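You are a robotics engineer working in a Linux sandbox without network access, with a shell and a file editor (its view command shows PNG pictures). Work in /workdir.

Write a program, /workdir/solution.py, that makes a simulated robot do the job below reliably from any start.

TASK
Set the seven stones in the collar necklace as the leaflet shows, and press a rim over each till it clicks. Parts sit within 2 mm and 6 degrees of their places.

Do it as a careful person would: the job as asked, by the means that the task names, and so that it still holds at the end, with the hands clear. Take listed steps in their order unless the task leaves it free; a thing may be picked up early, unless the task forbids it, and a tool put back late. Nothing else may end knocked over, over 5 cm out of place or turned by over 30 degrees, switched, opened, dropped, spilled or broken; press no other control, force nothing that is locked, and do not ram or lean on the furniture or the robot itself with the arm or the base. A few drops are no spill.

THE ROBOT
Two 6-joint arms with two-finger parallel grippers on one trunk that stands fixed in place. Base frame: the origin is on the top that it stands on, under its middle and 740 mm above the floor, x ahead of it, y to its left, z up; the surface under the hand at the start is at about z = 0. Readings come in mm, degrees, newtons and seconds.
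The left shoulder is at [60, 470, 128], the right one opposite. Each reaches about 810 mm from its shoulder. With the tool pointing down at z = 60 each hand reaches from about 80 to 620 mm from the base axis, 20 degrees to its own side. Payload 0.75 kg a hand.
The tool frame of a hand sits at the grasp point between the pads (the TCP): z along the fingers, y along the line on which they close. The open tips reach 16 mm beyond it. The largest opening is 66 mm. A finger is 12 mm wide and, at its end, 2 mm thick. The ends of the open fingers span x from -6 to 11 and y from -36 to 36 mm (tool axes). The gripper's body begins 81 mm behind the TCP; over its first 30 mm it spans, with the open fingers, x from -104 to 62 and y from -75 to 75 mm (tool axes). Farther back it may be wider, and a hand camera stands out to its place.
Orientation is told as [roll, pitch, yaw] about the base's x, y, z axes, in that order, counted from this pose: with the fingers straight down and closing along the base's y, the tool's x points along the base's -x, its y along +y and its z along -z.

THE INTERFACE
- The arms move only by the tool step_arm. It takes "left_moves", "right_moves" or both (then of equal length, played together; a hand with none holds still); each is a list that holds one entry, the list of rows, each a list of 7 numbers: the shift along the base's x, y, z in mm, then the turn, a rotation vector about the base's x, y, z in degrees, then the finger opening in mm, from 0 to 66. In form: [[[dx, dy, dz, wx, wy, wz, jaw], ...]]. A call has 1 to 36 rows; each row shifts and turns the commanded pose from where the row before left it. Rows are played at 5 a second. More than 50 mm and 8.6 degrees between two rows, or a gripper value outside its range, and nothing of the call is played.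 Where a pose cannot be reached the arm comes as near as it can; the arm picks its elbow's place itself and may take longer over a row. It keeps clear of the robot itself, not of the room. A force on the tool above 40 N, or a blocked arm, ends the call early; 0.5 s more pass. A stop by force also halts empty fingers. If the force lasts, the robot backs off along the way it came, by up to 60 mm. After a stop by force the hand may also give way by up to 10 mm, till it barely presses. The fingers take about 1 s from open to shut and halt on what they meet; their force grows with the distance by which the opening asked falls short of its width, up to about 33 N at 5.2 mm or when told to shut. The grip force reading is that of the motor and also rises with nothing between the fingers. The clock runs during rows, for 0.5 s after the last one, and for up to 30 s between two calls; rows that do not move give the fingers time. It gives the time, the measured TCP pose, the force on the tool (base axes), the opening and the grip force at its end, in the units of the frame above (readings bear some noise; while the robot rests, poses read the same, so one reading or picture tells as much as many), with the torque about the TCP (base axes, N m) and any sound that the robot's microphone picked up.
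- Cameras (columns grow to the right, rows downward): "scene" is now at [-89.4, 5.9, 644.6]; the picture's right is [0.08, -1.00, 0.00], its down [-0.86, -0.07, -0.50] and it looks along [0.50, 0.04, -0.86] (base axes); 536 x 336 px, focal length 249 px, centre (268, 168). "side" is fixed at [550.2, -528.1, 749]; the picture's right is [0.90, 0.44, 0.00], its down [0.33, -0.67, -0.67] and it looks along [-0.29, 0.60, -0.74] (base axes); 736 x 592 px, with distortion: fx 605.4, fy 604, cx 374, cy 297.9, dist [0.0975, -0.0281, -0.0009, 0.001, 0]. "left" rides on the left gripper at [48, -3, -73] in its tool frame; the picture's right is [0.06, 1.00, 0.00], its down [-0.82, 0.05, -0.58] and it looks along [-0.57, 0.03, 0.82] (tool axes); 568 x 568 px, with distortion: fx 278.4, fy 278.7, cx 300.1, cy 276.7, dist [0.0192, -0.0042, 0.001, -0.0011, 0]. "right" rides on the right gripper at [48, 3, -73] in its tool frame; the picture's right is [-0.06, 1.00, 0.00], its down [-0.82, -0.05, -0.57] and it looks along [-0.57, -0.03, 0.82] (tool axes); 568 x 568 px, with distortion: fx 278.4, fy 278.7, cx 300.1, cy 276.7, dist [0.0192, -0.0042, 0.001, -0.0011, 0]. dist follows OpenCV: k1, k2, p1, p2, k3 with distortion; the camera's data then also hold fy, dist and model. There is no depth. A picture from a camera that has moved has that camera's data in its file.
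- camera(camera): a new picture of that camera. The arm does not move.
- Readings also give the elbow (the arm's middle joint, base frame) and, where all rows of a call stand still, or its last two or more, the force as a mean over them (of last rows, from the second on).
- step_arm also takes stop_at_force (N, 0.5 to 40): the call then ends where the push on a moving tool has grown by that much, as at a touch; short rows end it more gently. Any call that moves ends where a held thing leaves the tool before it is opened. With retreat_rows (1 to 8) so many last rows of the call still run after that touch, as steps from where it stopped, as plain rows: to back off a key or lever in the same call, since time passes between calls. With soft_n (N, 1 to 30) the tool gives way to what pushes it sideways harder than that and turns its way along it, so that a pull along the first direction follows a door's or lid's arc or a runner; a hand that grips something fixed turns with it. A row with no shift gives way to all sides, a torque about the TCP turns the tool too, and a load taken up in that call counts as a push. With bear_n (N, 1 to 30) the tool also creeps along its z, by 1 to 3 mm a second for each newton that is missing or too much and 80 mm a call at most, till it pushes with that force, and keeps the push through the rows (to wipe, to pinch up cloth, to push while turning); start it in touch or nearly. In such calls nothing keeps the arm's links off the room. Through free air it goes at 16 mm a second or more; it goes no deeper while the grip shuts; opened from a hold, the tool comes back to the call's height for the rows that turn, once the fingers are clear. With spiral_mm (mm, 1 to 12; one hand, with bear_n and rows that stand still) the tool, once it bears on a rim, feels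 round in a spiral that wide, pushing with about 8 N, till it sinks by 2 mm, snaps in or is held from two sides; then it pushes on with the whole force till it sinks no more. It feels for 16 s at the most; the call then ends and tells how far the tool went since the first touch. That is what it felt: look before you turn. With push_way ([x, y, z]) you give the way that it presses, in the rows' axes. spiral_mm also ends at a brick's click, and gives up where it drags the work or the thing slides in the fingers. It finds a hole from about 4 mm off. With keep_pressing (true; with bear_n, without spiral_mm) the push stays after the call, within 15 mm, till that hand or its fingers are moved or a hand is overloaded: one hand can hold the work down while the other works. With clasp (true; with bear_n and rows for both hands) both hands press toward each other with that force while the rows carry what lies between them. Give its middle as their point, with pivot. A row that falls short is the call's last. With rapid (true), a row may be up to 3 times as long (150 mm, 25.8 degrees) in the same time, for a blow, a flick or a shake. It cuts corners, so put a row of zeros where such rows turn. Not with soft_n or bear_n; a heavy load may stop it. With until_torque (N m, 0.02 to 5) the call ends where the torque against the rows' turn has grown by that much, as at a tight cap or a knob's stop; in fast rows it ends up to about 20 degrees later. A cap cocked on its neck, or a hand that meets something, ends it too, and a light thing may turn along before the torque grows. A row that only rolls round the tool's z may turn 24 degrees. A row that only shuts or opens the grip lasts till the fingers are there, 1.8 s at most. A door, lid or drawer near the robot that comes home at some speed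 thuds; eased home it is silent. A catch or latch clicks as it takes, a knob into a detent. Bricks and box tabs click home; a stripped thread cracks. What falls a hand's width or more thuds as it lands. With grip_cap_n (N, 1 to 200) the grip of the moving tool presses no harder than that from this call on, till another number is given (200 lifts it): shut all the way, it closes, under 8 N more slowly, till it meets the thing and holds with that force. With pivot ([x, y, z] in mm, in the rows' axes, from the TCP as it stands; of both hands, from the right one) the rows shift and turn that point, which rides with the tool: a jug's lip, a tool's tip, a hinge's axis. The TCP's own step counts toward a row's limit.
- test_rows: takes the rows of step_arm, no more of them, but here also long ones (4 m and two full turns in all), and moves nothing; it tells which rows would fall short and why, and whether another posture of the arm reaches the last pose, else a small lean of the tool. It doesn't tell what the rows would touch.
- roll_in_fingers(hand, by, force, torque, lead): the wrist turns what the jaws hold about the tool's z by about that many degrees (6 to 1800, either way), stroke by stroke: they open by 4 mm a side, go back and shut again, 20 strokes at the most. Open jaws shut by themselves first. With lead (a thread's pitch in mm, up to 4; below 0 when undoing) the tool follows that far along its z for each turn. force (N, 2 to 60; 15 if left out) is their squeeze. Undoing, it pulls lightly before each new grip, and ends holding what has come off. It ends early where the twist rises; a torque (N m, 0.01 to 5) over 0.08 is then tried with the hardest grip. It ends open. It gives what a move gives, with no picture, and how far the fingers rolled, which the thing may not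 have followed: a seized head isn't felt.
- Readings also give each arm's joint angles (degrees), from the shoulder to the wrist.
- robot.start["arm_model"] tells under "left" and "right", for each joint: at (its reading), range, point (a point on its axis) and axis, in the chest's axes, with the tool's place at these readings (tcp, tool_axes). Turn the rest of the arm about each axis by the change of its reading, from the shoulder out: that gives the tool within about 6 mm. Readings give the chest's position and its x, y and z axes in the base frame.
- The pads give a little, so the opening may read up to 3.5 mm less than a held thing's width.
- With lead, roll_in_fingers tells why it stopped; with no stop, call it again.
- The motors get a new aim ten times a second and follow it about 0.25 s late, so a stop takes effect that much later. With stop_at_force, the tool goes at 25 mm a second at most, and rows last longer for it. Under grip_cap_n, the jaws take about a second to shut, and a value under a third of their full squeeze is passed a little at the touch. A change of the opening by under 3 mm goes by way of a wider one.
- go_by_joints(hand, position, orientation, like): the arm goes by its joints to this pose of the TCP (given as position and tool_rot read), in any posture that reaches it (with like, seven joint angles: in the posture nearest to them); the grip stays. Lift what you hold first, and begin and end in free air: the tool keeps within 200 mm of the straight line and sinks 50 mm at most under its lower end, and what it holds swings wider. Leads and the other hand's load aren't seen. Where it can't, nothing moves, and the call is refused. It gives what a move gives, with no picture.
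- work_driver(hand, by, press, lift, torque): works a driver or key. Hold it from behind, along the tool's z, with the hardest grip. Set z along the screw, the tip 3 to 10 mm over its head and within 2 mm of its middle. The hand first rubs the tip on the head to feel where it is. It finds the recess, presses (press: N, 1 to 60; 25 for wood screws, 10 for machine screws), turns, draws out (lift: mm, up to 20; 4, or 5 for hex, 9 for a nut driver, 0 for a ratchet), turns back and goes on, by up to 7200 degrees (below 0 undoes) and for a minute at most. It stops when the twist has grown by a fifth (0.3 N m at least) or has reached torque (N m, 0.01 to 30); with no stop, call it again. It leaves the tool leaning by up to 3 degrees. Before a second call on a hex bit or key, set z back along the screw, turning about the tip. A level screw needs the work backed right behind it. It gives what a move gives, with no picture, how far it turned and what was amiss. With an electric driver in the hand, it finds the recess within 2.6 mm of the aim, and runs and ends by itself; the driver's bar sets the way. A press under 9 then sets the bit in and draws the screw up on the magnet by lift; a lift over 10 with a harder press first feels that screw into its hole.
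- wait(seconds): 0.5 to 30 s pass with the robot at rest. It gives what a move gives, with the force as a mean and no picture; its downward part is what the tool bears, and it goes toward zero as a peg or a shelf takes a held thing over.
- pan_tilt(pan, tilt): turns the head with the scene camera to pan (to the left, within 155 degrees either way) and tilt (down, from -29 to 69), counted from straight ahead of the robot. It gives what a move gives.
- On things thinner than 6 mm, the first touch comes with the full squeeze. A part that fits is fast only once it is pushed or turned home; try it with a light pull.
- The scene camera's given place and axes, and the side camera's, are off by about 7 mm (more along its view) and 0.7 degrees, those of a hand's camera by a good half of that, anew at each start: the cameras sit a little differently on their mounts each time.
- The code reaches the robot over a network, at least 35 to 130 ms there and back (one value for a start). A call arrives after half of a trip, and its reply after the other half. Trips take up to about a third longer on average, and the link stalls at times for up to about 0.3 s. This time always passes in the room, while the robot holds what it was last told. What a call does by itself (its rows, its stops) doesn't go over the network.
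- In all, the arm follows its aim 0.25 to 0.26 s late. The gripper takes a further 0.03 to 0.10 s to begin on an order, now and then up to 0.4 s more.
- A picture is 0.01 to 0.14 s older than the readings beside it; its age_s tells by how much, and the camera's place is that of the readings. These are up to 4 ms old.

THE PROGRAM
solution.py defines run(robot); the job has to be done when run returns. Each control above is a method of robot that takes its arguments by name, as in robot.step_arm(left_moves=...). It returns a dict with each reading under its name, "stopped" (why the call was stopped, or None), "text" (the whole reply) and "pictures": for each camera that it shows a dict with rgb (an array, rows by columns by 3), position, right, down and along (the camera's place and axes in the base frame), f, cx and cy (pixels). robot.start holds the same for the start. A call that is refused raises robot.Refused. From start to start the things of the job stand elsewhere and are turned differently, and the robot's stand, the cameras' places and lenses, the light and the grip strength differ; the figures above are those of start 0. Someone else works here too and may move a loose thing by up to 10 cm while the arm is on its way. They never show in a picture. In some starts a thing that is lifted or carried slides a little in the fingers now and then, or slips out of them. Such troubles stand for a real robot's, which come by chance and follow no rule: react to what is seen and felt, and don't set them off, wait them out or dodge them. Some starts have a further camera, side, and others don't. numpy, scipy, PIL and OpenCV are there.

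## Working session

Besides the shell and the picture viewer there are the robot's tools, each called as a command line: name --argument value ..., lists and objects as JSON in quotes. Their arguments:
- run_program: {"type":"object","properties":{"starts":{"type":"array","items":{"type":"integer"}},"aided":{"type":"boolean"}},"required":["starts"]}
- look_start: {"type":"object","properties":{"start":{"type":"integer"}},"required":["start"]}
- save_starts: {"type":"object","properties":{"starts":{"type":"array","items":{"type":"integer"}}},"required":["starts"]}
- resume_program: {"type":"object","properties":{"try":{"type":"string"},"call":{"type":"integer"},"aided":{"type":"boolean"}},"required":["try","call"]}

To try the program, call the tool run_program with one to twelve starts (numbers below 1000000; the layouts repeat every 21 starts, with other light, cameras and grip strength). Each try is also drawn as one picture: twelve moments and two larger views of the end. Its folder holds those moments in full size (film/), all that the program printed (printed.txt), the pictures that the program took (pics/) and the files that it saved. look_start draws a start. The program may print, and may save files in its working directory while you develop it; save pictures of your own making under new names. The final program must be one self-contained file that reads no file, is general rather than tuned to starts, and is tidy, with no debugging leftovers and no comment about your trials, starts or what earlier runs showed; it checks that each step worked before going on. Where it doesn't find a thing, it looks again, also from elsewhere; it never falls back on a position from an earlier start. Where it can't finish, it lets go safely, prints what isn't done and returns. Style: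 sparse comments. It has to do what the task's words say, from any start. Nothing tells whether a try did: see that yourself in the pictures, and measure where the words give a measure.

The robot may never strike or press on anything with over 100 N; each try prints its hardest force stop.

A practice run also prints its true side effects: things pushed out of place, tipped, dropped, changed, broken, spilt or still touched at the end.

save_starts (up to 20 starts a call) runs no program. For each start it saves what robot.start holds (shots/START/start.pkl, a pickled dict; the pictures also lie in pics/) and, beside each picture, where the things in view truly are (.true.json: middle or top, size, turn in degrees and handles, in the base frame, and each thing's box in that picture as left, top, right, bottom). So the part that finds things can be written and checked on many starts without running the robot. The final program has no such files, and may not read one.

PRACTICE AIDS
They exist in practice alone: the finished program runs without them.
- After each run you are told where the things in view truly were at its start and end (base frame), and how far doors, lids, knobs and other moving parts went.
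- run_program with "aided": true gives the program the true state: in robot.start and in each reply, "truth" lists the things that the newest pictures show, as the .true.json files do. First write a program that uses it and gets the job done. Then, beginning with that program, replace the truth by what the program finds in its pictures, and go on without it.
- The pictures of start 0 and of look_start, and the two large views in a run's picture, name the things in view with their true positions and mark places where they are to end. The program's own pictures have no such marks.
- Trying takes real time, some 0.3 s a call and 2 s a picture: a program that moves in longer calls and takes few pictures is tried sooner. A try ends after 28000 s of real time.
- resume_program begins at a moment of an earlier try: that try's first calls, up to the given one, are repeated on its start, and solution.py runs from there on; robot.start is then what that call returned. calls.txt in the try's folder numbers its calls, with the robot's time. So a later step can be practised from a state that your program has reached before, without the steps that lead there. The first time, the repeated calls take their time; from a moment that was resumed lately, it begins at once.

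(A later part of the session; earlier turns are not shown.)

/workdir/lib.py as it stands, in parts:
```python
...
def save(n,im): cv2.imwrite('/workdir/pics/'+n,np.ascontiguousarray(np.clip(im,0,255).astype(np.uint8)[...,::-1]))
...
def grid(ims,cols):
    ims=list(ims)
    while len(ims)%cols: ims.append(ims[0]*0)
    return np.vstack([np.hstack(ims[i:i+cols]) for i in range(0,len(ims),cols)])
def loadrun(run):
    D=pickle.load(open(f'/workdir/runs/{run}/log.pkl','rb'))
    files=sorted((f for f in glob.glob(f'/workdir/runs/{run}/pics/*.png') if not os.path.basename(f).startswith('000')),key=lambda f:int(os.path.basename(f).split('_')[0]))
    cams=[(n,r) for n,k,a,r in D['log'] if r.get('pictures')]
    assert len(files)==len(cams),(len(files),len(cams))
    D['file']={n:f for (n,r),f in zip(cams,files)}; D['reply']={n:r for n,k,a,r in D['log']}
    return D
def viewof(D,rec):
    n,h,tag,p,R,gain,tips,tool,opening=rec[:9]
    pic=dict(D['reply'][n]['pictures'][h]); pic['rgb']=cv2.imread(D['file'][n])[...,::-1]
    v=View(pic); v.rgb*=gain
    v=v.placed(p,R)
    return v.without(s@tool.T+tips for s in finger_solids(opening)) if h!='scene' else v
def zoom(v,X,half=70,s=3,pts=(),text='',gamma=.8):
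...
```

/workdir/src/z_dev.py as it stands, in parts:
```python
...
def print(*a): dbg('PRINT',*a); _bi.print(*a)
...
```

run_program --starts '[0,3,7]' --aided true

```text
start 0: the program ran to its end; ended at 967 s after 379 calls; force stops 0; side effects: none; picture: runs/020_start0/film.png
truly, at the start (base frame, mm): turquoise cabochon middle [186.0, 225.0, 14.0], turned -118.0 degrees; carnelian cabochon middle [340.0, 248.0, 22.0], turned 127.0 degrees; carnelian cabochon middle [340.0, 124.0, 22.0], turned 164.0 degrees; moonstone cabochon middle [250.0, 209.0, 22.0], turned -159.0 degrees; moonstone cabochon middle [250.0, 117.0, 22.0], turned -122.0 degrees; lapis cabochon middle [250.0, 163.0, 22.0], turned -85.0 degrees; lapis cabochon middle [250.0, 255.0, 22.0], turned -48.0 degrees; large bezel rim middle [340.0, -226.0, 20.0], turned 90.0 degrees; medium bezel rim middle [340.0, -164.0, 20.0], turned 90.0 degrees; medium bezel rim middle [340.0, -288.0, 20.0], turned 90.0 degrees; small bezel rim middle [250.0, -295.0, 20.0], turned 90.0 degrees; small bezel rim middle [250.0, -249.0, 20.0], turned 90.0 degrees; small bezel rim middle [250.0, -203.0, 20.0], turned 90.0 degrees; small bezel rim middle [250.0, -157.0, 20.0], turned 90.0 degrees; collar setting block middle [285.0, -20.0, 24.0], turned -90.0 degrees; green work board middle [325.0, -20.0, 8.0], turned -90.0 degrees
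truly, at the end (base frame, mm): turquoise cabochon middle [186.0, 225.0, 14.0], turned -118.0 degrees; carnelian cabochon middle [340.0, 248.0, 22.0], turned 127.0 degrees; carnelian cabochon middle [339.0, 125.0, 22.0], turned -142.0 degrees; moonstone cabochon middle [250.0, 209.0, 22.0], turned -159.0 degrees; moonstone cabochon middle [250.0, 118.0, 22.0], turned -101.0 degrees; lapis cabochon middle [249.0, 166.0, 22.0], turned 62.0 degrees; lapis cabochon middle [250.0, 255.0, 22.0], turned -48.0 degrees; large bezel rim middle [337.0, -228.0, 20.0], turned 6.0 degrees; medium bezel rim middle [340.0, -164.0, 20.0], turned 90.0 degrees; medium bezel rim middle [340.0, -288.0, 20.0], turned 90.0 degrees; small bezel rim middle [250.0, -295.0, 20.0], turned 90.0 degrees; small bezel rim middle [250.0, -249.0, 20.0], turned 90.0 degrees; small bezel rim middle [250.0, -210.0, 20.0], turned 90.0 degrees; small bezel rim middle [250.0, -160.0, 20.0], turned 11.0 degrees; purple cloth middle [327.0, -473.0, 0.0], its own corners [[199.0, -343.0, 1.0], [195.0, -592.0, 1.0], [447.0, -599.0, 1.0], [451.0, -350.0, 2.0]], 100% lying open; collar setting block middle [287.0, -25.0, 24.0], turned -89.0 degrees
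END calls 379 pics 87 sim 967 real 1424 cpu 49

start 3: the program ran to its end; ended at 894 s after 359 calls; force stops 0; side effects: none; picture: runs/020_start3/film.png
truly, at the start (base frame, mm): turquoise cabochon middle [410.0, 306.0, 14.0], turned -55.0 degrees; carnelian cabochon middle [340.0, 348.0, 22.0], turned 127.0 degrees; carnelian cabochon middle [340.0, 224.0, 22.0], turned 164.0 degrees; moonstone cabochon middle [250.0, 309.0, 22.0], turned -159.0 degrees; moonstone cabochon middle [250.0, 217.0, 22.0], turned -122.0 degrees; lapis cabochon middle [250.0, 263.0, 22.0], turned -85.0 degrees; lapis cabochon middle [250.0, 355.0, 22.0], turned -48.0 degrees; large bezel rim middle [340.0, -126.0, 20.0], turned 90.0 degrees; medium bezel rim middle [340.0, -64.0, 20.0], turned 90.0 degrees; medium bezel rim middle [340.0, -188.0, 20.0], turned 90.0 degrees; small bezel rim middle [250.0, -195.0, 20.0], turned 90.0 degrees; small bezel rim middle [250.0, -149.0, 20.0], turned 90.0 degrees; small bezel rim middle [250.0, -103.0, 20.0], turned 90.0 degrees; small bezel rim middle [250.0, -57.0, 20.0], turned 90.0 degrees; collar setting block middle [285.0, 80.0, 24.0], turned -90.0 degrees; green work board middle [325.0, 80.0, 8.0], turned -90.0 degrees
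truly, at the end (base frame, mm): turquoise cabochon middle [407.0, 308.0, 14.0], turned 56.0 degrees; carnelian cabochon middle [340.0, 348.0, 22.0], turned 127.0 degrees; carnelian cabochon middle [338.0, 227.0, 22.0], turned -74.0 degrees; moonstone cabochon middle [250.0, 309.0, 22.0], turned -159.0 degrees; moonstone cabochon middle [250.0, 217.0, 22.0], turned -122.0 degrees; lapis cabochon middle [238.0, 170.0, 38.0], turned 137.0 degrees; lapis cabochon middle [250.0, 355.0, 22.0], turned -48.0 degrees; large bezel rim middle [340.0, -126.0, 20.0], turned 90.0 degrees; medium bezel rim middle [156.0, -22.0, 4.0], turned -12.0 degrees; medium bezel rim middle [340.0, -188.0, 20.0], turned 90.0 degrees; small bezel rim middle [250.0, -195.0, 20.0], turned 90.0 degrees; small bezel rim middle [250.0, -149.0, 20.0], turned 90.0 degrees; small bezel rim middle [250.0, -109.0, 20.0], turned 90.0 degrees; small bezel rim middle [248.0, -59.0, 20.0], turned 9.0 degrees; purple cloth middle [327.0, -374.0, 0.0], its own corners [[199.0, -243.0, 1.0], [194.0, -492.0, 1.0], [447.0, -499.0, 1.0], [451.0, -250.0, 2.0]], 100% lying open; collar setting block middle [286.0, 85.0, 24.0], turned -91.0 degrees
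the right hand does not settle
the left hand does not settle
END calls 359 pics 81 sim 894 real 1341 cpu 43

start 7: the program ran to its end; ended at 930 s after 355 calls; force stops 0; side effects: none; picture: runs/020_start7/film.png
truly, at the start (base frame, mm): turquoise cabochon middle [202.0, 117.0, 6.0], turned -94.0 degrees; carnelian cabochon middle [390.0, 248.0, 22.0], turned 127.0 degrees; carnelian cabochon middle [390.0, 124.0, 22.0], turned 164.0 degrees; moonstone cabochon middle [300.0, 209.0, 22.0], turned -159.0 degrees; moonstone cabochon middle [300.0, 117.0, 22.0], turned -122.0 degrees; lapis cabochon middle [300.0, 163.0, 22.0], turned -85.0 degrees; lapis cabochon middle [300.0, 255.0, 22.0], turned -48.0 degrees; large bezel rim middle [390.0, -226.0, 20.0], turned 90.0 degrees; medium bezel rim middle [390.0, -164.0, 20.0], turned 90.0 degrees; medium bezel rim middle [390.0, -288.0, 20.0], turned 90.0 degrees; small bezel rim middle [300.0, -295.0, 20.0], turned 90.0 degrees; small bezel rim middle [300.0, -249.0, 20.0], turned 90.0 degrees; small bezel rim middle [300.0, -203.0, 20.0], turned 90.0 degrees; small bezel rim middle [300.0, -157.0, 20.0], turned 90.0 degrees; collar setting block middle [335.0, -20.0, 24.0], turned -90.0 degrees; green work board middle [375.0, -20.0, 8.0], turned -90.0 degrees
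truly, at the end (base frame, mm): turquoise cabochon middle [202.0, 119.0, 6.0], turned -34.0 degrees; carnelian cabochon middle [390.0, 248.0, 22.0], turned 127.0 degrees; carnelian cabochon middle [390.0, 124.0, 22.0], turned 164.0 degrees; moonstone cabochon middle [300.0, 209.0, 22.0], turned -159.0 degrees; moonstone cabochon middle [301.0, 118.0, 22.0], turned -19.0 degrees; lapis cabochon middle [269.0, 71.0, 38.0], turned -5.0 degrees; lapis cabochon middle [300.0, 255.0, 22.0], turned -48.0 degrees; large bezel rim middle [391.0, -229.0, 20.0], turned -21.0 degrees; medium bezel rim middle [390.0, -164.0, 20.0], turned 90.0 degrees; medium bezel rim middle [390.0, -288.0, 20.0], turned 90.0 degrees; small bezel rim middle [300.0, -295.0, 20.0], turned 90.0 degrees; small bezel rim middle [300.0, -249.0, 20.0], turned 90.0 degrees; small bezel rim middle [300.0, -209.0, 20.0], turned 90.0 degrees; small bezel rim middle [298.0, -157.0, 20.0], turned 20.0 degrees; purple cloth middle [377.0, -474.0, 0.0], its own corners [[249.0, -343.0, 1.0], [244.0, -592.0, 1.0], [497.0, -599.0, 1.0], [501.0, -350.0, 2.0]], 100% lying open; collar setting block middle [338.0, -15.0, 24.0], turned -91.0 degrees
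the lapis slipped out of the fingers
END calls 355 pics 81 sim 930 real 1335 cpu 46
```

```bash
cd /workdir; for s in 0 3 7; do echo == $s; grep "WAYUP\|PRINT\|FLIP" runs/020_start$s/dev.txt | cut -c1-190; done
```

```text
== 0
  WAYUP small rim z16 UP ['0.59 0.78 d0.4 m1.29', '0.56 0.52 d1.1 m0.86'] truth-model [ 0.02  0.16 -0.2 ] tilt 0
FLIP 0 small rim believed inverted False
  WAYUP small rim z32 INV ['0.55 0.55 d4.3 m0.25', '0.65 0.67 d0.3 m1.25'] truth-model [-0.03 -0.14 -0.5 ] tilt 180
FLIP 1 small rim believed inverted True
  WAYUP small rim z32 UP ['0.69 0.66 d0.4 m1.26', '0.67 0.50 d0.9 m0.98'] truth-model [ 0.07  1.07 -0.5 ] tilt 0
FLIP 2 small rim believed inverted False
  WAYUP large rim z16 UP ['0.59 0.64 d0.6 m1.09', '0.38 0.48 d3.4 m0.18'] truth-model [-0.18  0.61 -0.2 ] tilt 0
FLIP 0 large rim believed inverted False
  WAYUP large rim z32 INV ['0.63 0.56 d4.0 m0.39', '0.69 0.70 d0.3 m1.33'] truth-model [ 0.19  0.85 -0.5 ] tilt 180
FLIP 1 large rim believed inverted True
  WAYUP large rim z32 UP ['0.66 0.65 d0.4 m1.23', '0.57 0.48 d0.8 m0.88'] truth-model [ 0.05  0.83 -0.5 ] tilt 0
FLIP 2 large rim believed inverted False
  WAYUP lapis z16 UP ['0.98 0.98 d0.1 m1.96', '0.92 0.84 d3.1 m1.15'] truth-model [ 0.04 -0.28 -0.2 ] tilt 0
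FLIP 0 lapis believed inverted False
  WAYUP lapis z32 INV ['0.89 0.61 d4.5 m0.59', '0.94 0.64 d1.9 m1.20'] truth-model [ 0.74  0.28 -4.5 ] tilt 158
FLIP 1 lapis believed inverted True
  WAYUP lapis z32 UP ['1.00 1.00 d0.3 m1.95', '0.72 0.77 d4.4 m0.60'] truth-model [-0.18 -0.32 -0.5 ] tilt 0
FLIP 2 lapis believed inverted False
  WAYUP moonstone z16 UP ['0.98 0.91 d0.2 m1.85', '1.00 0.88 d2.9 m1.29'] truth-model [ 0.04 -0.24 -0.2 ] tilt 0
FLIP 0 moonstone believed inverted False
  WAYUP moonstone z32 INV ['0.56 0.55 d4.8 m0.15', '1.00 0.50 d1.3 m1.24'] truth-model [ 0.41  0.86 -4.5 ] tilt 158
FLIP 1 moonstone believed inverted True
  WAYUP moonstone z32 UP ['0.98 0.73 d0.3 m1.65', '0.97 0.53 d1.8 m1.14'] truth-model [-0.27  0.43 -0.5 ] tilt 0
FLIP 2 moonstone believed inverted False
  WAYUP carnelian z16 UP ['1.00 1.00 d0.2 m1.96', '0.72 0.69 d3.8 m0.65'] truth-model [-0.1  -2.68 -0.2 ] tilt 0
FLIP 0 carnelian believed inverted False
  WAYUP carnelian z32 INV ['0.58 0.70 d6.2 m0.08', '0.95 1.00 d0.3 m1.89'] truth-model [ 0.11  0.11 -0.5 ] tilt 180
FLIP 1 carnelian believed inverted True
  WAYUP carnelian z32 UP ['1.00 1.00 d0.3 m1.93', '0.75 0.78 d5.0 m0.53'] truth-model [ 0.72 -0.5  -0.5 ] tilt 0
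FLIP 2 carnelian believed inverted False
PRINT END calls 379 pics 87 sim 967 real 1424 cpu 49
== 3
  WAYUP carnelian z16 UP ['1.00 1.00 d0.2 m1.97', '0.78 0.78 d3.7 m0.82'] truth-model [-0.07  0.05 -0.2 ] tilt 0
FLIP 0 carnelian believed inverted False
  WAYUP carnelian z32 INV ['0.75 0.66 d2.6 m0.89', '0.73 0.50 d1.0 m1.03'] truth-model [-1.57  1.15 -4.5 ] tilt 162
FLIP 1 carnelian believed inverted True
  WAYUP carnelian z32 UP ['0.95 1.00 d0.3 m1.90', '0.77 0.83 d4.3 m0.74'] truth-model [ 0.51 -0.37 -0.5 ] tilt 0
FLIP 2 carnelian believed inverted False
  WAYUP medium rim z16 UP ['0.61 0.67 d0.5 m1.18', '0.43 0.54 d3.3 m0.30'] truth-model [-0.09  0.08 -0.2 ] tilt 0
FLIP 0 medium rim believed inverted False
PRINT the right hand does not settle
  WAYUP turquoise z8 UP ['0.95 0.86 d0.4 m1.74', '0.77 0.78 d3.4 m0.86'] truth-model [-0.13 -0.1   0.  ] tilt 0
FLIP 0 turquoise believed inverted False
  WAYUP turquoise z32 INV ['0.55 0.74 d7.0 m0.09', '0.89 0.93 d1.0 m1.62'] truth-model [-0.65  1.18 -0.5 ] tilt 180
FLIP 1 turquoise believed inverted True
  WAYUP turquoise z32 UP ['0.97 0.97 d0.3 m1.88', '0.59 0.72 d5.0 m0.31'] truth-model [ 0.51 -0.51 -0.5 ] tilt 0
FLIP 2 turquoise believed inverted False
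  WAYUP small rim z16 UP ['0.64 0.77 d0.5 m1.33', '0.70 0.51 d1.2 m0.97'] truth-model [-0.    0.28 -0.2 ] tilt 0
FLIP 0 small rim believed inverted False
  WAYUP small rim z32 INV ['0.58 0.56 d4.1 m0.33', '0.71 0.71 d0.2 m1.37'] truth-model [-0.14  1.01 -0.5 ] tilt 180
  WAYUP small rim z32 INV ['0.61 0.56 d4.2 m0.34', '0.70 0.71 d0.4 m1.33'] truth-model [-0.38  0.45 -0.5 ] tilt 180
FLIP 1 small rim believed inverted True
  WAYUP small rim z32 UP ['0.71 0.68 d0.4 m1.32', '0.74 0.54 d1.0 m1.09'] truth-model [ 0.27  0.49 -0.5 ] tilt 0
FLIP 2 small rim believed inverted False
  WAYUP lapis z16 UP ['0.95 0.95 d0.3 m1.85', '0.83 0.84 d3.1 m1.05'] truth-model [ 0.08  0.96 -0.2 ] tilt 0
FLIP 0 lapis believed inverted False
  WAYUP lapis z32 INV ['0.78 0.61 d4.2 m0.55', '0.83 0.62 d2.3 m0.99'] truth-model [-0.26  0.25 -4.5 ] tilt 158
FLIP 1 lapis believed inverted True
PRINT the left hand does not settle
PRINT END calls 359 pics 81 sim 894 real 1341 cpu 43
== 7
  WAYUP moonstone z16 UP ['1.00 0.84 d0.1 m1.83', '0.84 0.83 d3.1 m1.04'] truth-model [ 0.05 -0.11 -0.2 ] tilt 0
FLIP 0 moonstone believed inverted False
  WAYUP moonstone z32 INV ['0.58 0.58 d5.0 m0.15', '1.00 0.58 d1.6 m1.26'] truth-model [ 1.19  0.8  -4.5 ] tilt 158
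FLIP 1 moonstone believed inverted True
  WAYUP moonstone z32 UP ['1.00 0.61 d0.2 m1.57', '0.70 0.53 d1.9 m0.85'] truth-model [-0.37  0.17 -0.5 ] tilt 0
FLIP 2 moonstone believed inverted False
  WAYUP turquoise z0 UP ['0.98 0.97 d0.6 m1.83', '0.77 0.75 d2.6 m0.99'] truth-model [-0.56 -0.38  0.  ] tilt 0
FLIP 0 turquoise believed inverted False
  WAYUP turquoise z32 INV ['0.50 0.61 d7.5 m-0.09', '0.86 0.84 d1.0 m1.49'] truth-model [-0.25  0.26 -0.5 ] tilt 180
FLIP 1 turquoise believed inverted True
  WAYUP turquoise z32 UP ['0.98 0.95 d0.2 m1.90', '0.67 0.72 d5.7 m0.25'] truth-model [-0.22 -0.35 -0.5 ] tilt 0
FLIP 2 turquoise believed inverted False
  WAYUP lapis z16 UP ['0.98 0.92 d0.1 m1.88', '0.83 0.78 d3.4 m0.93'] truth-model [ 0.14 -0.25 -0.2 ] tilt 0
FLIP 0 lapis believed inverted False
  WAYUP lapis z32 INV ['0.89 0.56 d3.3 m0.79', '0.78 0.55 d2.2 m0.89'] truth-model [ 0.39 -0.03 -4.5 ] tilt 158
FLIP 1 lapis believed inverted True
PRINT the lapis slipped out of the fingers
  WAYUP large rim z16 UP ['0.76 0.66 d0.5 m1.32', '0.40 0.44 d2.7 m0.30'] truth-model [-0.16  0.16 -0.2 ] tilt 0
FLIP 0 large rim believed inverted False
  WAYUP large rim z32 INV ['0.70 0.55 d3.3 m0.58', '0.74 0.78 d0.3 m1.47'] truth-model [ 0.35  0.63 -0.5 ] tilt 180
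FLIP 1 large rim believed inverted True
  WAYUP large rim z32 UP ['0.70 0.68 d0.4 m1.30', '0.65 0.51 d0.7 m1.01'] truth-model [ 0.11  0.39 -0.5 ] tilt 0
FLIP 2 large rim believed inverted False
  WAYUP small rim z16 UP ['0.71 0.81 d0.4 m1.45', '0.61 0.50 d1.1 m0.89'] truth-model [ 0.13  0.25 -0.2 ] tilt 0
FLIP 0 small rim believed inverted False
  WAYUP small rim z32 INV ['0.67 0.47 d3.9 m0.36', '0.67 0.69 d0.3 m1.30'] truth-model [-0.42  0.28 -0.5 ] tilt 180
FLIP 1 small rim believed inverted True
  WAYUP small rim z32 UP ['0.57 0.68 d0.5 m1.15', '0.62 0.48 d0.8 m0.94'] truth-model [ 0.45  0.53 -0.5 ] tilt 0
FLIP 2 small rim believed inverted False
PRINT END calls 355 pics 81 sim 930 real 1335 cpu 46
```

```bash
cd /workdir; awk '/TURN_OVER/{c++} c>=1 && c<=2' runs/020_start0/dev.txt | grep -v "survey\|truth unk" | cut -c1-170 | head -90
```

```text
34 t=64 TURN_OVER right 
    36 move r go d=67.3 miss [-0.05  0.91 -0.43] F [2.3, 4.3, -0.3] reach 403 
  37 look r  tips [-70.44 -84.75  44.89] yaw 195 lean [-0.11  0.26] corr [ 0.3   0.3  -0.31] 262 0.91 blk [-0.04 -0.   -0.02] op 24.9
    38 move r nudge d=10.6 miss [0.13 0.28 0.29] F [-2.3, -7.2, -3.5] reach 402 contact
  release at [-70.05 -86.27  32.  ] tips [-71.19 -86.53  34.85]
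    40 move r go d=32.7 miss [ 0.37 -0.44  1.01] F [-0.5, -1.5, -2.1] reach 403 
    41 move r go d=1.2 miss [-1.05 -0.33  0.33] F [1.4, 1.6, -1.3] reach 403 
  42 look r  tips [-70.15 -85.65  68.6 ] yaw 195 lean [44.79 12.28] corr [0.24 0.21 0.7 ] 592 0.94 blk [-0.06 -0.08 -0.01] op 34.5
  fit turn_over turn_over small rim shift [-1.18 -0.44  0.  ] share 0.87 truth-model [-0.95  0.27 -0.5 ] tilt 0
    43 move r go d=21.5 miss [-1.    0.06 -0.73] F [2.0, -3.3, -1.5] reach 404 
    44 move r go d=7.3 miss [-0.14  1.05 -0.39] F [2.5, 0.1, -3.2] reach 404 
  hold  small rim [-71.22 -86.71  32.5 ] tilt 0 offset [-7.6   0.    0.99] op 24.8 truth-model [0.22 1.71 0.5 ] tilt 0
    46 move r go d=28.3 miss [-0.58  0.3   1.93] F [-0.1, -4.9, -0.3] reach 403 
    48 move r go d=8.1 miss [ 0.33 -0.27 -1.3 ] F [3.5, 5.3, -0.6] reach 403 
  49 look r  tips [-69.77 -86.65  75.83] yaw 15 lean [-0.02 -0.1 ] corr [-0.16  0.34 -0.22] 385 0.93 blk [-0.09 -0.18 -0.  ] op 24.8
    50 move r go d=8.4 miss [-0.47  0.24  2.46] F [0.7, -1.8, -0.3] reach 403 
    51 move r go d=22.4 miss [-0.49 -0.04  2.93] F [0.0, -1.5, -1.9] reach 409 
    52 move r go d=10.9 miss [-0.71  1.16  1.83] F [-0.8, 0.6, -3.5] reach 409 
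    53 move r go d=2.3 miss [-0.31  0.53  1.31] F [0.4, 1.3, -2.7] reach 409 
  release at [-58.27 -82.2   50.39] tips [-61.11 -82.9   43.31]
    55 move r go d=25.9 miss [0.03 1.73 2.71] F [-0.8, 4.9, -0.2] reach 403 
    56 move r go d=27.3 miss [-0.39 -1.79 -1.19] F [0.9, 2.8, 0.3] reach 403 
  57 look r  tips [-70.63 -87.7   96.28] yaw 15 lean [ 0.02 -0.23] corr [-0.13  0.11  0.02] 540 0.92 blk [-0.07 -0.   -0.01] op 66.0
57 t=127 PICK right small rim [-70.06 -84.17  32.5 ] 
    58 move r go d=89.1 miss [-0.24 -0.86 -1.24] F [0.4, 0.3, -3.3] reach 407 
  59 look r  tips [   3.33 -127.38   64.43] yaw 60 lean [-0.13 -0.13] corr [-0.16 -0.21 -0.41] 335 0.84 blk [-0.06 -0.12 -0.01] op 66.0
    60 move r go d=85.4 miss [-0.13 -0.34 -0.07] F [-2.0, -2.9, -1.0] reach 405 
  61 look r  tips [-70.65 -84.54  57.94] yaw 60 lean [-0.11 -0.14] corr [-0.29 -0.18 -0.  ] 460 0.88 blk [-0.09 -0.13 -0.01] op 34.9
  WAYUP small rim z32 INV ['0.55 0.55 d4.3 m0.25', '0.65 0.67 d0.3 m1.25'] truth-model [-0.03 -0.14 -0.5 ] tilt 180
    62 move r go d=23.4 miss [0.26 1.79 0.99] F [4.3, 9.6, 2.0] reach 406 
    63 move r nudge d=2.3 miss [ 0.16 -0.49 -0.4 ] F [0.6, 3.8, -0.7] reach 406 
  hold INV small rim [-67.97 -83.86  32.5 ] tilt 0 offset [0.74 0.   1.4 ] op 24.6 truth-model [ 0.97 -0.14 -0.5 ] tilt 180
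FLIP 1 small rim believed inverted True
64 t=142 TURN_OVER right 
    66 move r go d=10.8 miss [ 0.43 -0.35  1.11] F [1.9, 5.8, 1.2] reach 403 
  67 look r  tips [-70.43 -86.55  44.82] yaw 195 lean [ 0.1  -0.04] corr [-0.08 -0.04  0.02] 257 0.92 blk [-0.08 -0.11  0.  ] op 24.6
    68 move r nudge d=12.0 miss [0.96 0.72 0.76] F [-1.6, -3.4, -1.6] reach 400 contact
  release at [-69.8  -88.05  32.5 ] tips [-70.51 -88.21  33.91]
    70 move r go d=33.6 miss [ 1.28 -0.01 -0.04] F [4.7, 11.6, 1.9] reach 403 
    71 move r go d=1.3 miss [ 0.15 -0.95 -0.08] F [2.3, -2.2, -1.2] reach 403 
  72 look r  tips [-69.63 -86.67  67.78] yaw 195 lean [45.08 12.4 ] corr [-0.01  0.17  0.29] 591 0.93 blk [-0.07 -0.17 -0.01] op 34.9
  fit turn_over turn_over small rim shift [ 0.07 -0.07  0.  ] share 0.81 truth-model [-0.2   0.05 -0.5 ] tilt 180
    73 move r go d=20.8 miss [-0.58  0.08 -0.29] F [0.8, -2.2, -1.2] reach 403 
    74 move r go d=7.7 miss [-0.64  0.66 -0.47] F [-0.3, 3.5, -2.2] reach 403 
  hold INV small rim [-69.73 -88.12  32.5 ] tilt 0 offset [-7.25  0.    1.41] op 24.6 truth-model [-0.27  1.12 -0.5 ] tilt 180
    76 move r go d=28.4 miss [ 0.56 -0.41  0.16] F [1.4, -2.4, -0.4] reach 403 
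    78 move r go d=9.9 miss [-0.19 -0.51 -0.39] F [-0.2, -0.8, -3.3] reach 403 
  79 look r  tips [-70.29 -87.22  77.14] yaw 15 lean [-0.09  0.03] corr [ 0.   -0.06 -0.1 ] 392 0.91 blk [-0.08 -0.13 -0.01] op 24.6
    80 move r go d=9.7 miss [-0.12  0.23  0.62] F [-0.7, -1.2, -2.6] reach 403 
    81 move r go d=20.5 miss [-0.46  1.61  2.27] F [0.4, -0.1, 0.4] reach 409 
    82 move r go d=10.4 miss [0.01 0.74 1.9 ] F [-0.1, -1.2, -1.2] reach 409 
    83 move r go d=2.0 miss [ 0.23 -0.34  1.47] F [2.0, -7.8, 1.4] reach 409 
  release at [-57.42 -83.17  50.19] tips [-60.55 -83.98  43.56]
    85 move r go d=26.1 miss [0.96 0.46 1.  ] F [1.8, -5.1, 0.5] reach 403 
    86 move r go d=29.0 miss [-1.62 -2.13 -1.3 ] F [-5.2, -10.9, -4.5] reach 403 
  87 look r  tips [-71.61 -88.45  96.15] yaw 15 lean [ 0.03 -0.38] corr [ 0.14 -0.1   0.05] 542 0.93 blk [-0.07 -0.22 -0.02] op 65.8
87 t=206 PICK right small rim [-67.93 -85.97  32.5 ] 
    88 move r go d=92.1 miss [-2.09 -1.15 -1.52] F [-7.4, -9.3, -4.9] reach 407 
  89 look r  tips [   3.7  -129.51   64.32] yaw 60 lean [-0.22 -0.21] corr [ 0.   -0.3  -0.36] 330 0.83 blk [-0.06 -0.2  -0.01] op 65.8
    90 move r go d=84.1 miss [-0.1  -0.4  -0.73] F [1.9, 4.9, 0.0] reach 404 
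  91 look r  tips [-68.   -86.1   57.42] yaw 60 lean [ 0.1  -0.02] corr [-0.14  0.12  0.13] 438 0.88 blk [-0.09 -0.21 -0.01] op 34.9
  WAYUP small rim z32 UP ['0.69 0.66 d0.4 m1.26', '0.67 0.50 d0.9 m0.98'] truth-model [ 0.07  1.07 -0.5 ] tilt 0
    92 move r go d=22.7 miss [-0.29 -0.68 -0.27] F [-1.7, 0.6, -1.3] reach 404 
  hold  small rim [-68.07 -86.07  32.5 ] tilt 0 offset [-0.16  0.    1.93] op 24.8 truth-model [ 0.07  0.07 -0.5 ] tilt 0
FLIP 2 small rim believed inverted False
    94 move r go d=60.9 miss [ 0.93 -0.36 -1.15] F [-0.4, -3.4, -2.2] reach 376 
  95 look r  tips [ -34.48 -138.25   26.59] yaw -0 lean [ 0.12 -0.08] corr [ 0.17 -0.22 -0.42] 132 0.80 blk [-0.09 -0.21 -0.01] op 24.8
    96 move r nudge d=9.6 miss [0.51 1.03 0.92] F [-2.6, -4.6, -1.6] reach 373 contact
  release at [ -35.26 -139.47   16.36] tips [ -35.41 -139.44   18.29]
97 t=231 PICK right large rim [  54.77 -206.09   16.2 ] 
    98 move r go d=100.3 miss [1.17 0.66 0.3 ] F [0.0, 0.5, -1.8] reach 310 
  99 look r  tips [ -26.11 -227.18   65.66] yaw 105 lean [0.01 0.  ] corr [-0.07  0.05 -0.36] 572 0.64 blk [ 0.3   4.14 -0.61] op 66.0
    100 move r go d=86.9 miss [ 1.15 -0.85  0.56] F [-2.0, -1.7, -1.0] reach 385 
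  101 look r  tips [  55.81 -206.98   42.39] yaw 105 lean [-0.07  0.06] corr [ 0.22 -0.4  -0.15] 513 0.61 blk [ 0.13  4.23 -0.47] op 45.0
  WAYUP large rim z16 UP ['0.59 0.64 d0.6 m1.09', '0.38 0.48 d3.4 m0.18'] truth-model [-0.18  0.61 -0.2 ] tilt 0
    102 move r go d=24.0 miss [0.66 0.07 0.82] F [0.3, 0.0, -1.0] reach 385 
    103 move r nudge d=1.5 miss [-0.63  0.13  0.31] F [0.6, 1.3, -1.4] reach 385 
  hold  large rim [  55.18 -206.61   16.2 ] tilt 0 offset [ 0.68 -0.    2.11] op 34.8 truth-model [-0.18  0.61 -0.2 ] tilt 1
FLIP 0 large rim believed inverted False
```

```bash
cd /workdir; for s in 3 7; do grep -B16 -A8 "PRINT the" runs/020_start$s/dev.txt | grep -v "survey" | cut -c1-210; echo =====; done
```

```text
  112 look r  tips [-69.51 -88.    63.68] yaw 215 lean [38.48 26.61] corr [ 0.6  -2.1  -1.23] 670 0.92 blk [-0.11 -0.34 -0.03] op 40.1
  fit turn_over turn_over medium rim shift [-0.43 -0.13  0.  ] share 0.84 truth-model [-0.25 -0.23 -0.5 ] tilt 0
    113 move r go d=16.6 miss [ 0.57 -0.67 -1.33] F [1.4, 2.0, -2.8] reach 499 
    114 move r go d=6.7 miss [ 0.47 -0.75 -0.34] F [-0.4, -5.6, -3.0] reach 499 
  hold  medium rim [-70.18 -89.9   32.5 ] tilt 0 offset [-7.6   0.    1.11] op 29.8 truth-model [0.18 1.9  0.5 ] tilt 0
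    116 move r go d=28.2 miss [0.38 0.72 1.75] F [2.8, -4.2, -2.3] reach 500 
    118 move r go d=8.3 miss [1.   0.76 0.43] F [1.2, 3.5, -1.2] reach 500 
  119 look r  tips [-70.22 -86.55  76.84] yaw 35 lean [0.23 0.08] corr [ 0.04 -0.15 -0.54] 291 0.70 blk [-0.08 -0.22 -0.04] op 29.8
    120 move r go d=9.3 miss [ 0.11 -0.39 -0.02] F [0.1, 1.2, -3.5] reach 500 
    121 move r go d=19.1 miss [-1.14  0.96  0.23] F [-0.6, 2.7, -4.1] reach 508 
    122 move r go d=8.4 miss [-0.88  1.02  3.68] F [-0.6, -1.3, -0.4] reach 508 
    123 move r go d=3.9 miss [-0.87  0.98  3.44] F [-1.8, 1.9, 0.4] reach 508 
    124 move r go d=3.7 miss [-0.75  0.86  3.46] F [-2.6, -2.1, 1.3] reach 508 
    125 move r go d=3.6 miss [-0.34  0.58  3.11] F [-2.8, -4.0, -1.2] reach 508 
    126 move r go d=3.2 miss [-0.24  0.99  3.29] F [-1.9, -4.4, 0.7] reach 508 
    127 move r go d=3.4 miss [-0.25  0.83  3.17] F [-1.5, 0.2, -1.1] reach 508 
PRINT the right hand does not settle
127 t=308 RECOVER right 0 
    128 move r go d=53.7 miss [ 0.3   0.36 -2.76] F [5.0, 15.8, 3.6] reach 508 
  129 look r  tips [-62.93 -79.99  96.92] yaw 35 lean [-0.1  -0.09] corr [0.19 0.05 0.  ] 338 0.78 blk [ 0.15  0.32 -0.1 ] op 29.8
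129 t=315 PUT_DOWN right 
    130 move r go d=110.3 miss [-0.77 -0.52 -1.08] F [-0.9, -11.2, -4.3] reach 471 
  131 look r  tips [-143.66 -101.51   21.6 ] yaw -0 lean [ 0.05 -0.29] corr [ 0.54 -0.79 -0.96] 182 0.43 blk [ 0.17  0.23 -0.06] op 29.8
    132 move r nudge d=8.8 miss [0.04 1.29 0.72] F [0.5, 6.3, 0.1] reach 467 contact
  release at [-136.33 -102.31   12.58] tips [-143.93 -102.27   13.72]
--
  340 look l  tips [ 28.5  132.19  65.14] yaw -60 lean [0.14 0.18] corr [-0.13  0.21 -0.26] 323 0.75 blk [ 0.66  5.47 -0.69] op 65.5
    341 move l go d=85.5 miss [-0.76  0.24 -1.02] F [0.9, -0.2, -2.1] reach 344 
  342 look l  tips [-45.46  89.5   60.42] yaw -60 lean [-0.05  0.07] corr [ 0.02  0.09 -0.04] 290 0.72 blk [ 0.65  5.55 -0.69] op 28.6
    343 move l go d=5.0 miss [ 0.59 -0.08 -0.96] F [0.0, 2.7, -2.9] reach 343 
  344 look l  tips [-45.7   88.32  54.7 ] yaw -90 lean [0.07 0.2 ] corr [-0.04  0.22 -0.11] 457 0.65 blk [ 0.65  5.58 -0.68] op 28.6
    345 move l go d=16.7 miss [ 0.56 -1.2   2.84] F [1.2, -4.2, 6.6] reach 343 
    346 move l nudge d=3.6 miss [ 0.59 -1.27  3.33] F [2.8, -2.2, 5.5] reach 343 
    347 move l nudge d=3.6 miss [ 0.71 -1.13  3.41] F [-1.7, 1.3, 4.2] reach 343 
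    348 move l nudge d=3.7 miss [ 0.78 -1.25  3.31] F [-0.3, 0.3, 5.1] reach 343 
    349 move l nudge d=3.6 miss [ 1.37 -1.29  3.38] F [-3.0, 5.8, 2.4] reach 343 
    350 move l nudge d=3.9 miss [ 1.58 -1.31  3.38] F [-3.4, 5.7, 1.8] reach 343 
    351 move l nudge d=4.0 miss [ 1.61 -1.38  3.49] F [-1.8, 5.0, 2.3] reach 343 
    352 move l nudge d=4.1 miss [ 1.67 -1.43  3.49] F [-2.5, 4.6, 1.7] reach 343 
    353 move l nudge d=4.1 miss [ 1.61 -1.39  3.48] F [-3.4, 4.7, 2.6] reach 343 
    354 move l nudge d=4.1 miss [ 1.68 -1.47  3.49] F [-2.3, 7.6, 3.8] reach 343 
    355 move l nudge d=4.1 miss [ 1.66 -1.54  3.49] F [0.9, -0.1, 5.6] reach 343 
PRINT the left hand does not settle
355 t=882 RECOVER left 0 
    356 move l go d=58.9 miss [ 0.25 -0.56 -2.83] F [2.1, -4.3, 0.1] reach 346 
    357 move l go d=42.8 miss [ 0.2  -0.24 -3.58] F [4.5, -8.0, 1.0] reach 346 
  358 look l  tips [-44.69  86.05 136.5 ] yaw -91 lean [0.01 0.28] corr [-0.06  0.29 -0.05] 666 0.77 blk [ 0.72  5.39 -0.74] op 65.5
  truth unknown [('lapis ', -47, 90, 32, 180), ('medium', -129, -102, 0, 0), ('small ', -35, -189, 16, 0)]
    359 move l go d=204.2 miss [-0.87 -0.21 -2.13] F [0.3, -2.8, 0.8] reach 190 
PRINT END calls 359 pics 81 sim 894 real 1341 cpu 43
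=====
  release at [-57.17  77.09  49.99] tips [-60.94  78.08  43.02]
    196 move l go d=26.1 miss [-0.05 -0.24  1.39] F [0.1, 4.9, -1.1] reach 457 
    197 move l go d=28.6 miss [-0.75  0.98 -0.46] F [-5.3, 11.1, -4.2] reach 457 
  198 look l  tips [-70.28  82.27  97.5 ] yaw -15 lean [0.09 0.01] corr [-0.08  0.09  0.37] 531 0.94 blk [ 0.51 -4.02  0.34] op 66.0
  truth unknown [('lapis ', -68, 80, 28, 158)]
198 t=504 PICK left lapis [-67.55  79.39  32.5 ] 
    199 move l go d=91.6 miss [ 0.91 -0.06 -0.65] F [-2.2, 4.7, -3.9] reach 467 
  200 look l  tips [  6.52 121.57  65.36] yaw -60 lean [0.02 0.19] corr [-0.23  0.06  0.17] 300 0.75 blk [ 0.53 -4.07  0.33] op 66.0
    201 move l go d=85.5 miss [ 0.68 -0.05 -0.36] F [1.3, -3.0, -0.9] reach 460 
  202 look l  tips [-66.92  79.16  58.11] yaw -60 lean [-0.01  0.05] corr [ 0.26 -0.06  0.11] 358 0.81 blk [ 0.51 -4.16  0.34] op 29.0
  WAYUP lapis z32 INV ['0.89 0.56 d3.3 m0.79', '0.78 0.55 d2.2 m0.89'] truth-model [ 0.39 -0.03 -4.5 ] tilt 158
    203 move l go d=23.5 miss [-0.32 -0.39 -0.48] F [3.1, -8.9, 0.0] reach 459 
  hold INV lapis [-68.39  80.03  32.5 ] tilt 0 offset [0.14 0.   1.72] op 18.4 truth-model [ 0.39 -0.03 -4.5 ] tilt 157
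FLIP 1 lapis believed inverted True
204 t=518 TURN_OVER left 
PRINT the lapis slipped out of the fingers
205 t=526 RECOVER left 0 
  release at None tips [-69.14  80.34  45.29]
    207 move l go d=54.7 miss [ -2.96   4.72 -11.67] F [-0.6, 1.9, -3.1] reach 458 
    208 move l go d=51.7 miss [ -1.14   2.77 -12.  ] F [6.8, -13.3, 3.5] reach 453 
  209 look l  tips [-73.29  89.51 127.68] yaw -195 lean [-0.55  1.41] corr [0.18 0.31 0.24] 365 0.85 blk [ 0.58 -4.03  0.35] op 65.8
  truth unknown [('lapis ', -68, 82, 26, 143)]
209 t=534 PICK right large rim [  54.8  -206.06   16.2 ] 
=====
```

```bash
cd /workdir; grep -A34 "FLIP 1 lapis" runs/020_start3/dev.txt | cut -c1-210; python - <<'E'
from lib import *
D=loadrun('020_start3')
for n,k,a,r in D['log']:
    if 305<n<343 and r.get('truth'):
        print(n,[(t['centre'],t['tilt']) for t in r['truth'] if 'lapis' in t['name'] and t['centre'][1]<250])
ims=[zoom(viewof(D,rec),[-66,92,38],90,2,text=str(rec[0])) for rec in D['views'] if 305<rec[0]<345]
save('g3.png',grid(ims,4))
E
```

```text
FLIP 1 lapis believed inverted True
316 t=790 TURN_OVER left 
    318 move l go d=12.5 miss [0.51 0.9  0.91] F [2.0, -3.5, -0.2] reach 329 
  319 look l  tips [-68.75  92.13  45.05] yaw -195 lean [ 0.05 -0.05] corr [0.06 0.18 0.12] 263 0.87 blk [ 0.65  5.43 -0.7 ] op 18.7
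    320 move l nudge d=11.8 miss [ 1.09 -0.06  0.79] F [2.5, -2.2, -0.5] reach 326 contact
  release at [-68.81  94.69  32.52] tips [-69.07  94.72  34.42]
    322 move l go d=33.3 miss [-0.53 -0.17 -1.91] F [1.8, -4.4, -1.0] reach 329 
    323 move l go d=2.0 miss [-0.59 -0.25  0.49] F [-0.9, 1.3, -1.6] reach 329 
  324 look l  tips [-69.77  91.79  67.56] yaw -195 lean [ 45.26 -12.37] corr [ 0.07 -0.05  0.17] 579 0.96 blk [ 0.62  5.27 -0.69] op 29.2
  fit turn_over turn_over lapis shift [-0.51 -0.91  0.  ] share 1.00 truth-model [-0.19 -0.69 -4.5 ] tilt 158
    325 move l go d=20.7 miss [-0.08 -0.84 -0.41] F [0.0, -3.3, -3.7] reach 329 
    326 move l go d=7.6 miss [-0.58  0.15  0.56] F [-1.4, 1.4, -1.2] reach 329 
  hold INV lapis [-69.32  93.78  32.5 ] tilt 0 offset [-7.7   0.    1.83] op 18.7 truth-model [ 0.32  0.22 -4.5 ] tilt 158
    328 move l go d=27.7 miss [ 0.64 -0.07  1.02] F [2.0, 3.0, 1.4] reach 329 
    330 move l go d=9.0 miss [-1.01  0.13 -0.5 ] F [4.9, -7.9, 1.2] reach 329 
  331 look l  tips [-68.7   93.4   77.09] yaw -15 lean [-0.02  0.05] corr [-0.21 -0.28 -0.22] 373 0.73 blk [ 0.61  5.25 -0.69] op 18.7
    332 move l go d=9.7 miss [ 0.75  0.13 -0.57] F [2.4, 1.7, -0.7] reach 329 
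    333 move l go d=19.2 miss [-0.26 -0.31 -0.63] F [0.9, 1.7, -0.9] reach 336 
    334 move l go d=7.4 miss [-0.07  0.68 -0.03] F [-1.2, 2.1, -1.6] reach 336 
  release at [-55.4   89.54  48.93] tips [-59.04  90.53  41.97]
    336 move l go d=27.1 miss [ 0.86 -0.46  0.33] F [0.5, -1.4, -2.9] reach 329 
    337 move l go d=29.7 miss [-0.4   0.88 -1.17] F [-0.1, -0.7, -1.3] reach 329 
  338 look l  tips [-68.71  93.9   96.94] yaw -15 lean [-0.    0.24] corr [ 0.01 -0.19  0.19] 540 0.93 blk [ 0.62  5.23 -0.7 ] op 65.5
  survey () [0, 0, 0, 0, 0, 0, 0] [('carnel', 53, 147, 16, 0), ('medium', -136, -102, 0, 0), ('turquo', 122, 227, 8, 0), ('small ', -37, -139, 16, 0), ('lapis', -45, 88, 35, 16), ('moonst', -35, 137, 16, 0), ('
  truth unknown [('lapis ', -47, 90, 32, 180), ('medium', -129, -102, 0, 0), ('small ', -35, -189, 16, 0)]
338 t=850 PICK left lapis [-45.01  88.37  34.95] 
    339 move l go d=108.6 miss [-0.4   1.38 -0.7 ] F [-3.5, 3.9, -4.0] reach 361 
  340 look l  tips [ 28.5  132.19  65.14] yaw -60 lean [0.14 0.18] corr [-0.13  0.21 -0.26] 323 0.75 blk [ 0.66  5.47 -0.69] op 65.5
    341 move l go d=85.5 miss [-0.76  0.24 -1.02] F [0.9, -0.2, -2.1] reach 344 
  342 look l  tips [-45.46  89.5   60.42] yaw -60 lean [-0.05  0.07] corr [ 0.02  0.09 -0.04] 290 0.72 blk [ 0.65  5.55 -0.69] op 28.6
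    343 move l go d=5.0 miss [ 0.59 -0.08 -0.96] F [0.0, 2.7, -2.9] reach 343 
  344 look l  tips [-45.7   88.32  54.7 ] yaw -90 lean [0.07 0.2 ] corr [-0.04  0.22 -0.11] 457 0.65 blk [ 0.65  5.58 -0.68] op 28.6
    345 move l go d=16.7 miss [ 0.56 -1.2   2.84] F [1.2, -4.2, 6.6] reach 343 
    346 move l nudge d=3.6 miss [ 0.59 -1.27  3.33] F [2.8, -2.2, 5.5] reach 343 
    347 move l nudge d=3.6 miss [ 0.71 -1.13  3.41] F [-1.7, 1.3, 4.2] reach 343 
306 [([223.0, 170.0, 38.0], 158)]
307 [([223.0, 170.0, 38.0], 158)]
308 [([223.0, 170.0, 38.0], 158)]
309 [([223.0, 170.0, 38.0], 158)]
310 [([223.0, 170.0, 38.0], 158)]
311 [([223.0, 170.0, 38.0], 158)]
312 [([223.0, 170.0, 38.0], 158)]
313 [([223.0, 170.0, 38.0], 158)]
314 [([223.0, 170.0, 38.0], 158)]
315 [([223.0, 170.0, 38.0], 158)]
316 [([224.0, 171.0, 38.0], 158)]
317 [([217.0, 172.0, 49.0], 157)]
318 [([217.0, 172.0, 49.0], 157)]
319 [([217.0, 172.0, 49.0], 157)]
320 [([216.0, 174.0, 38.0], 158)]
321 [([216.0, 174.0, 38.0], 158)]
322 [([216.0, 174.0, 38.0], 158)]
323 [([216.0, 174.0, 38.0], 158)]
324 [([216.0, 174.0, 38.0], 158)]
325 [([216.0, 174.0, 38.0], 158)]
326 [([216.0, 174.0, 38.0], 158)]
327 [([216.0, 174.0, 38.0], 158)]
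328 [([215.0, 172.0, 67.0], 158)]
329 [([217.0, 171.0, 78.0], 147)]
330 [([219.0, 173.0, 78.0], 147)]
331 [([219.0, 173.0, 78.0], 147)]
332 [([217.0, 174.0, 69.0], 72)]
333 [([225.0, 171.0, 52.0], 73)]
334 [([226.0, 172.0, 44.0], 72)]
335 [([238.0, 170.0, 38.0], 180)]
336 [([238.0, 170.0, 38.0], 180)]
337 [([238.0, 170.0, 38.0], 180)]
338 [([238.0, 170.0, 38.0], 180)]
339 [([238.0, 170.0, 38.0], 180)]
340 [([238.0, 170.0, 38.0], 180)]
341 [([238.0, 170.0, 38.0], 180)]
342 [([238.0, 170.0, 38.0], 180)]
```

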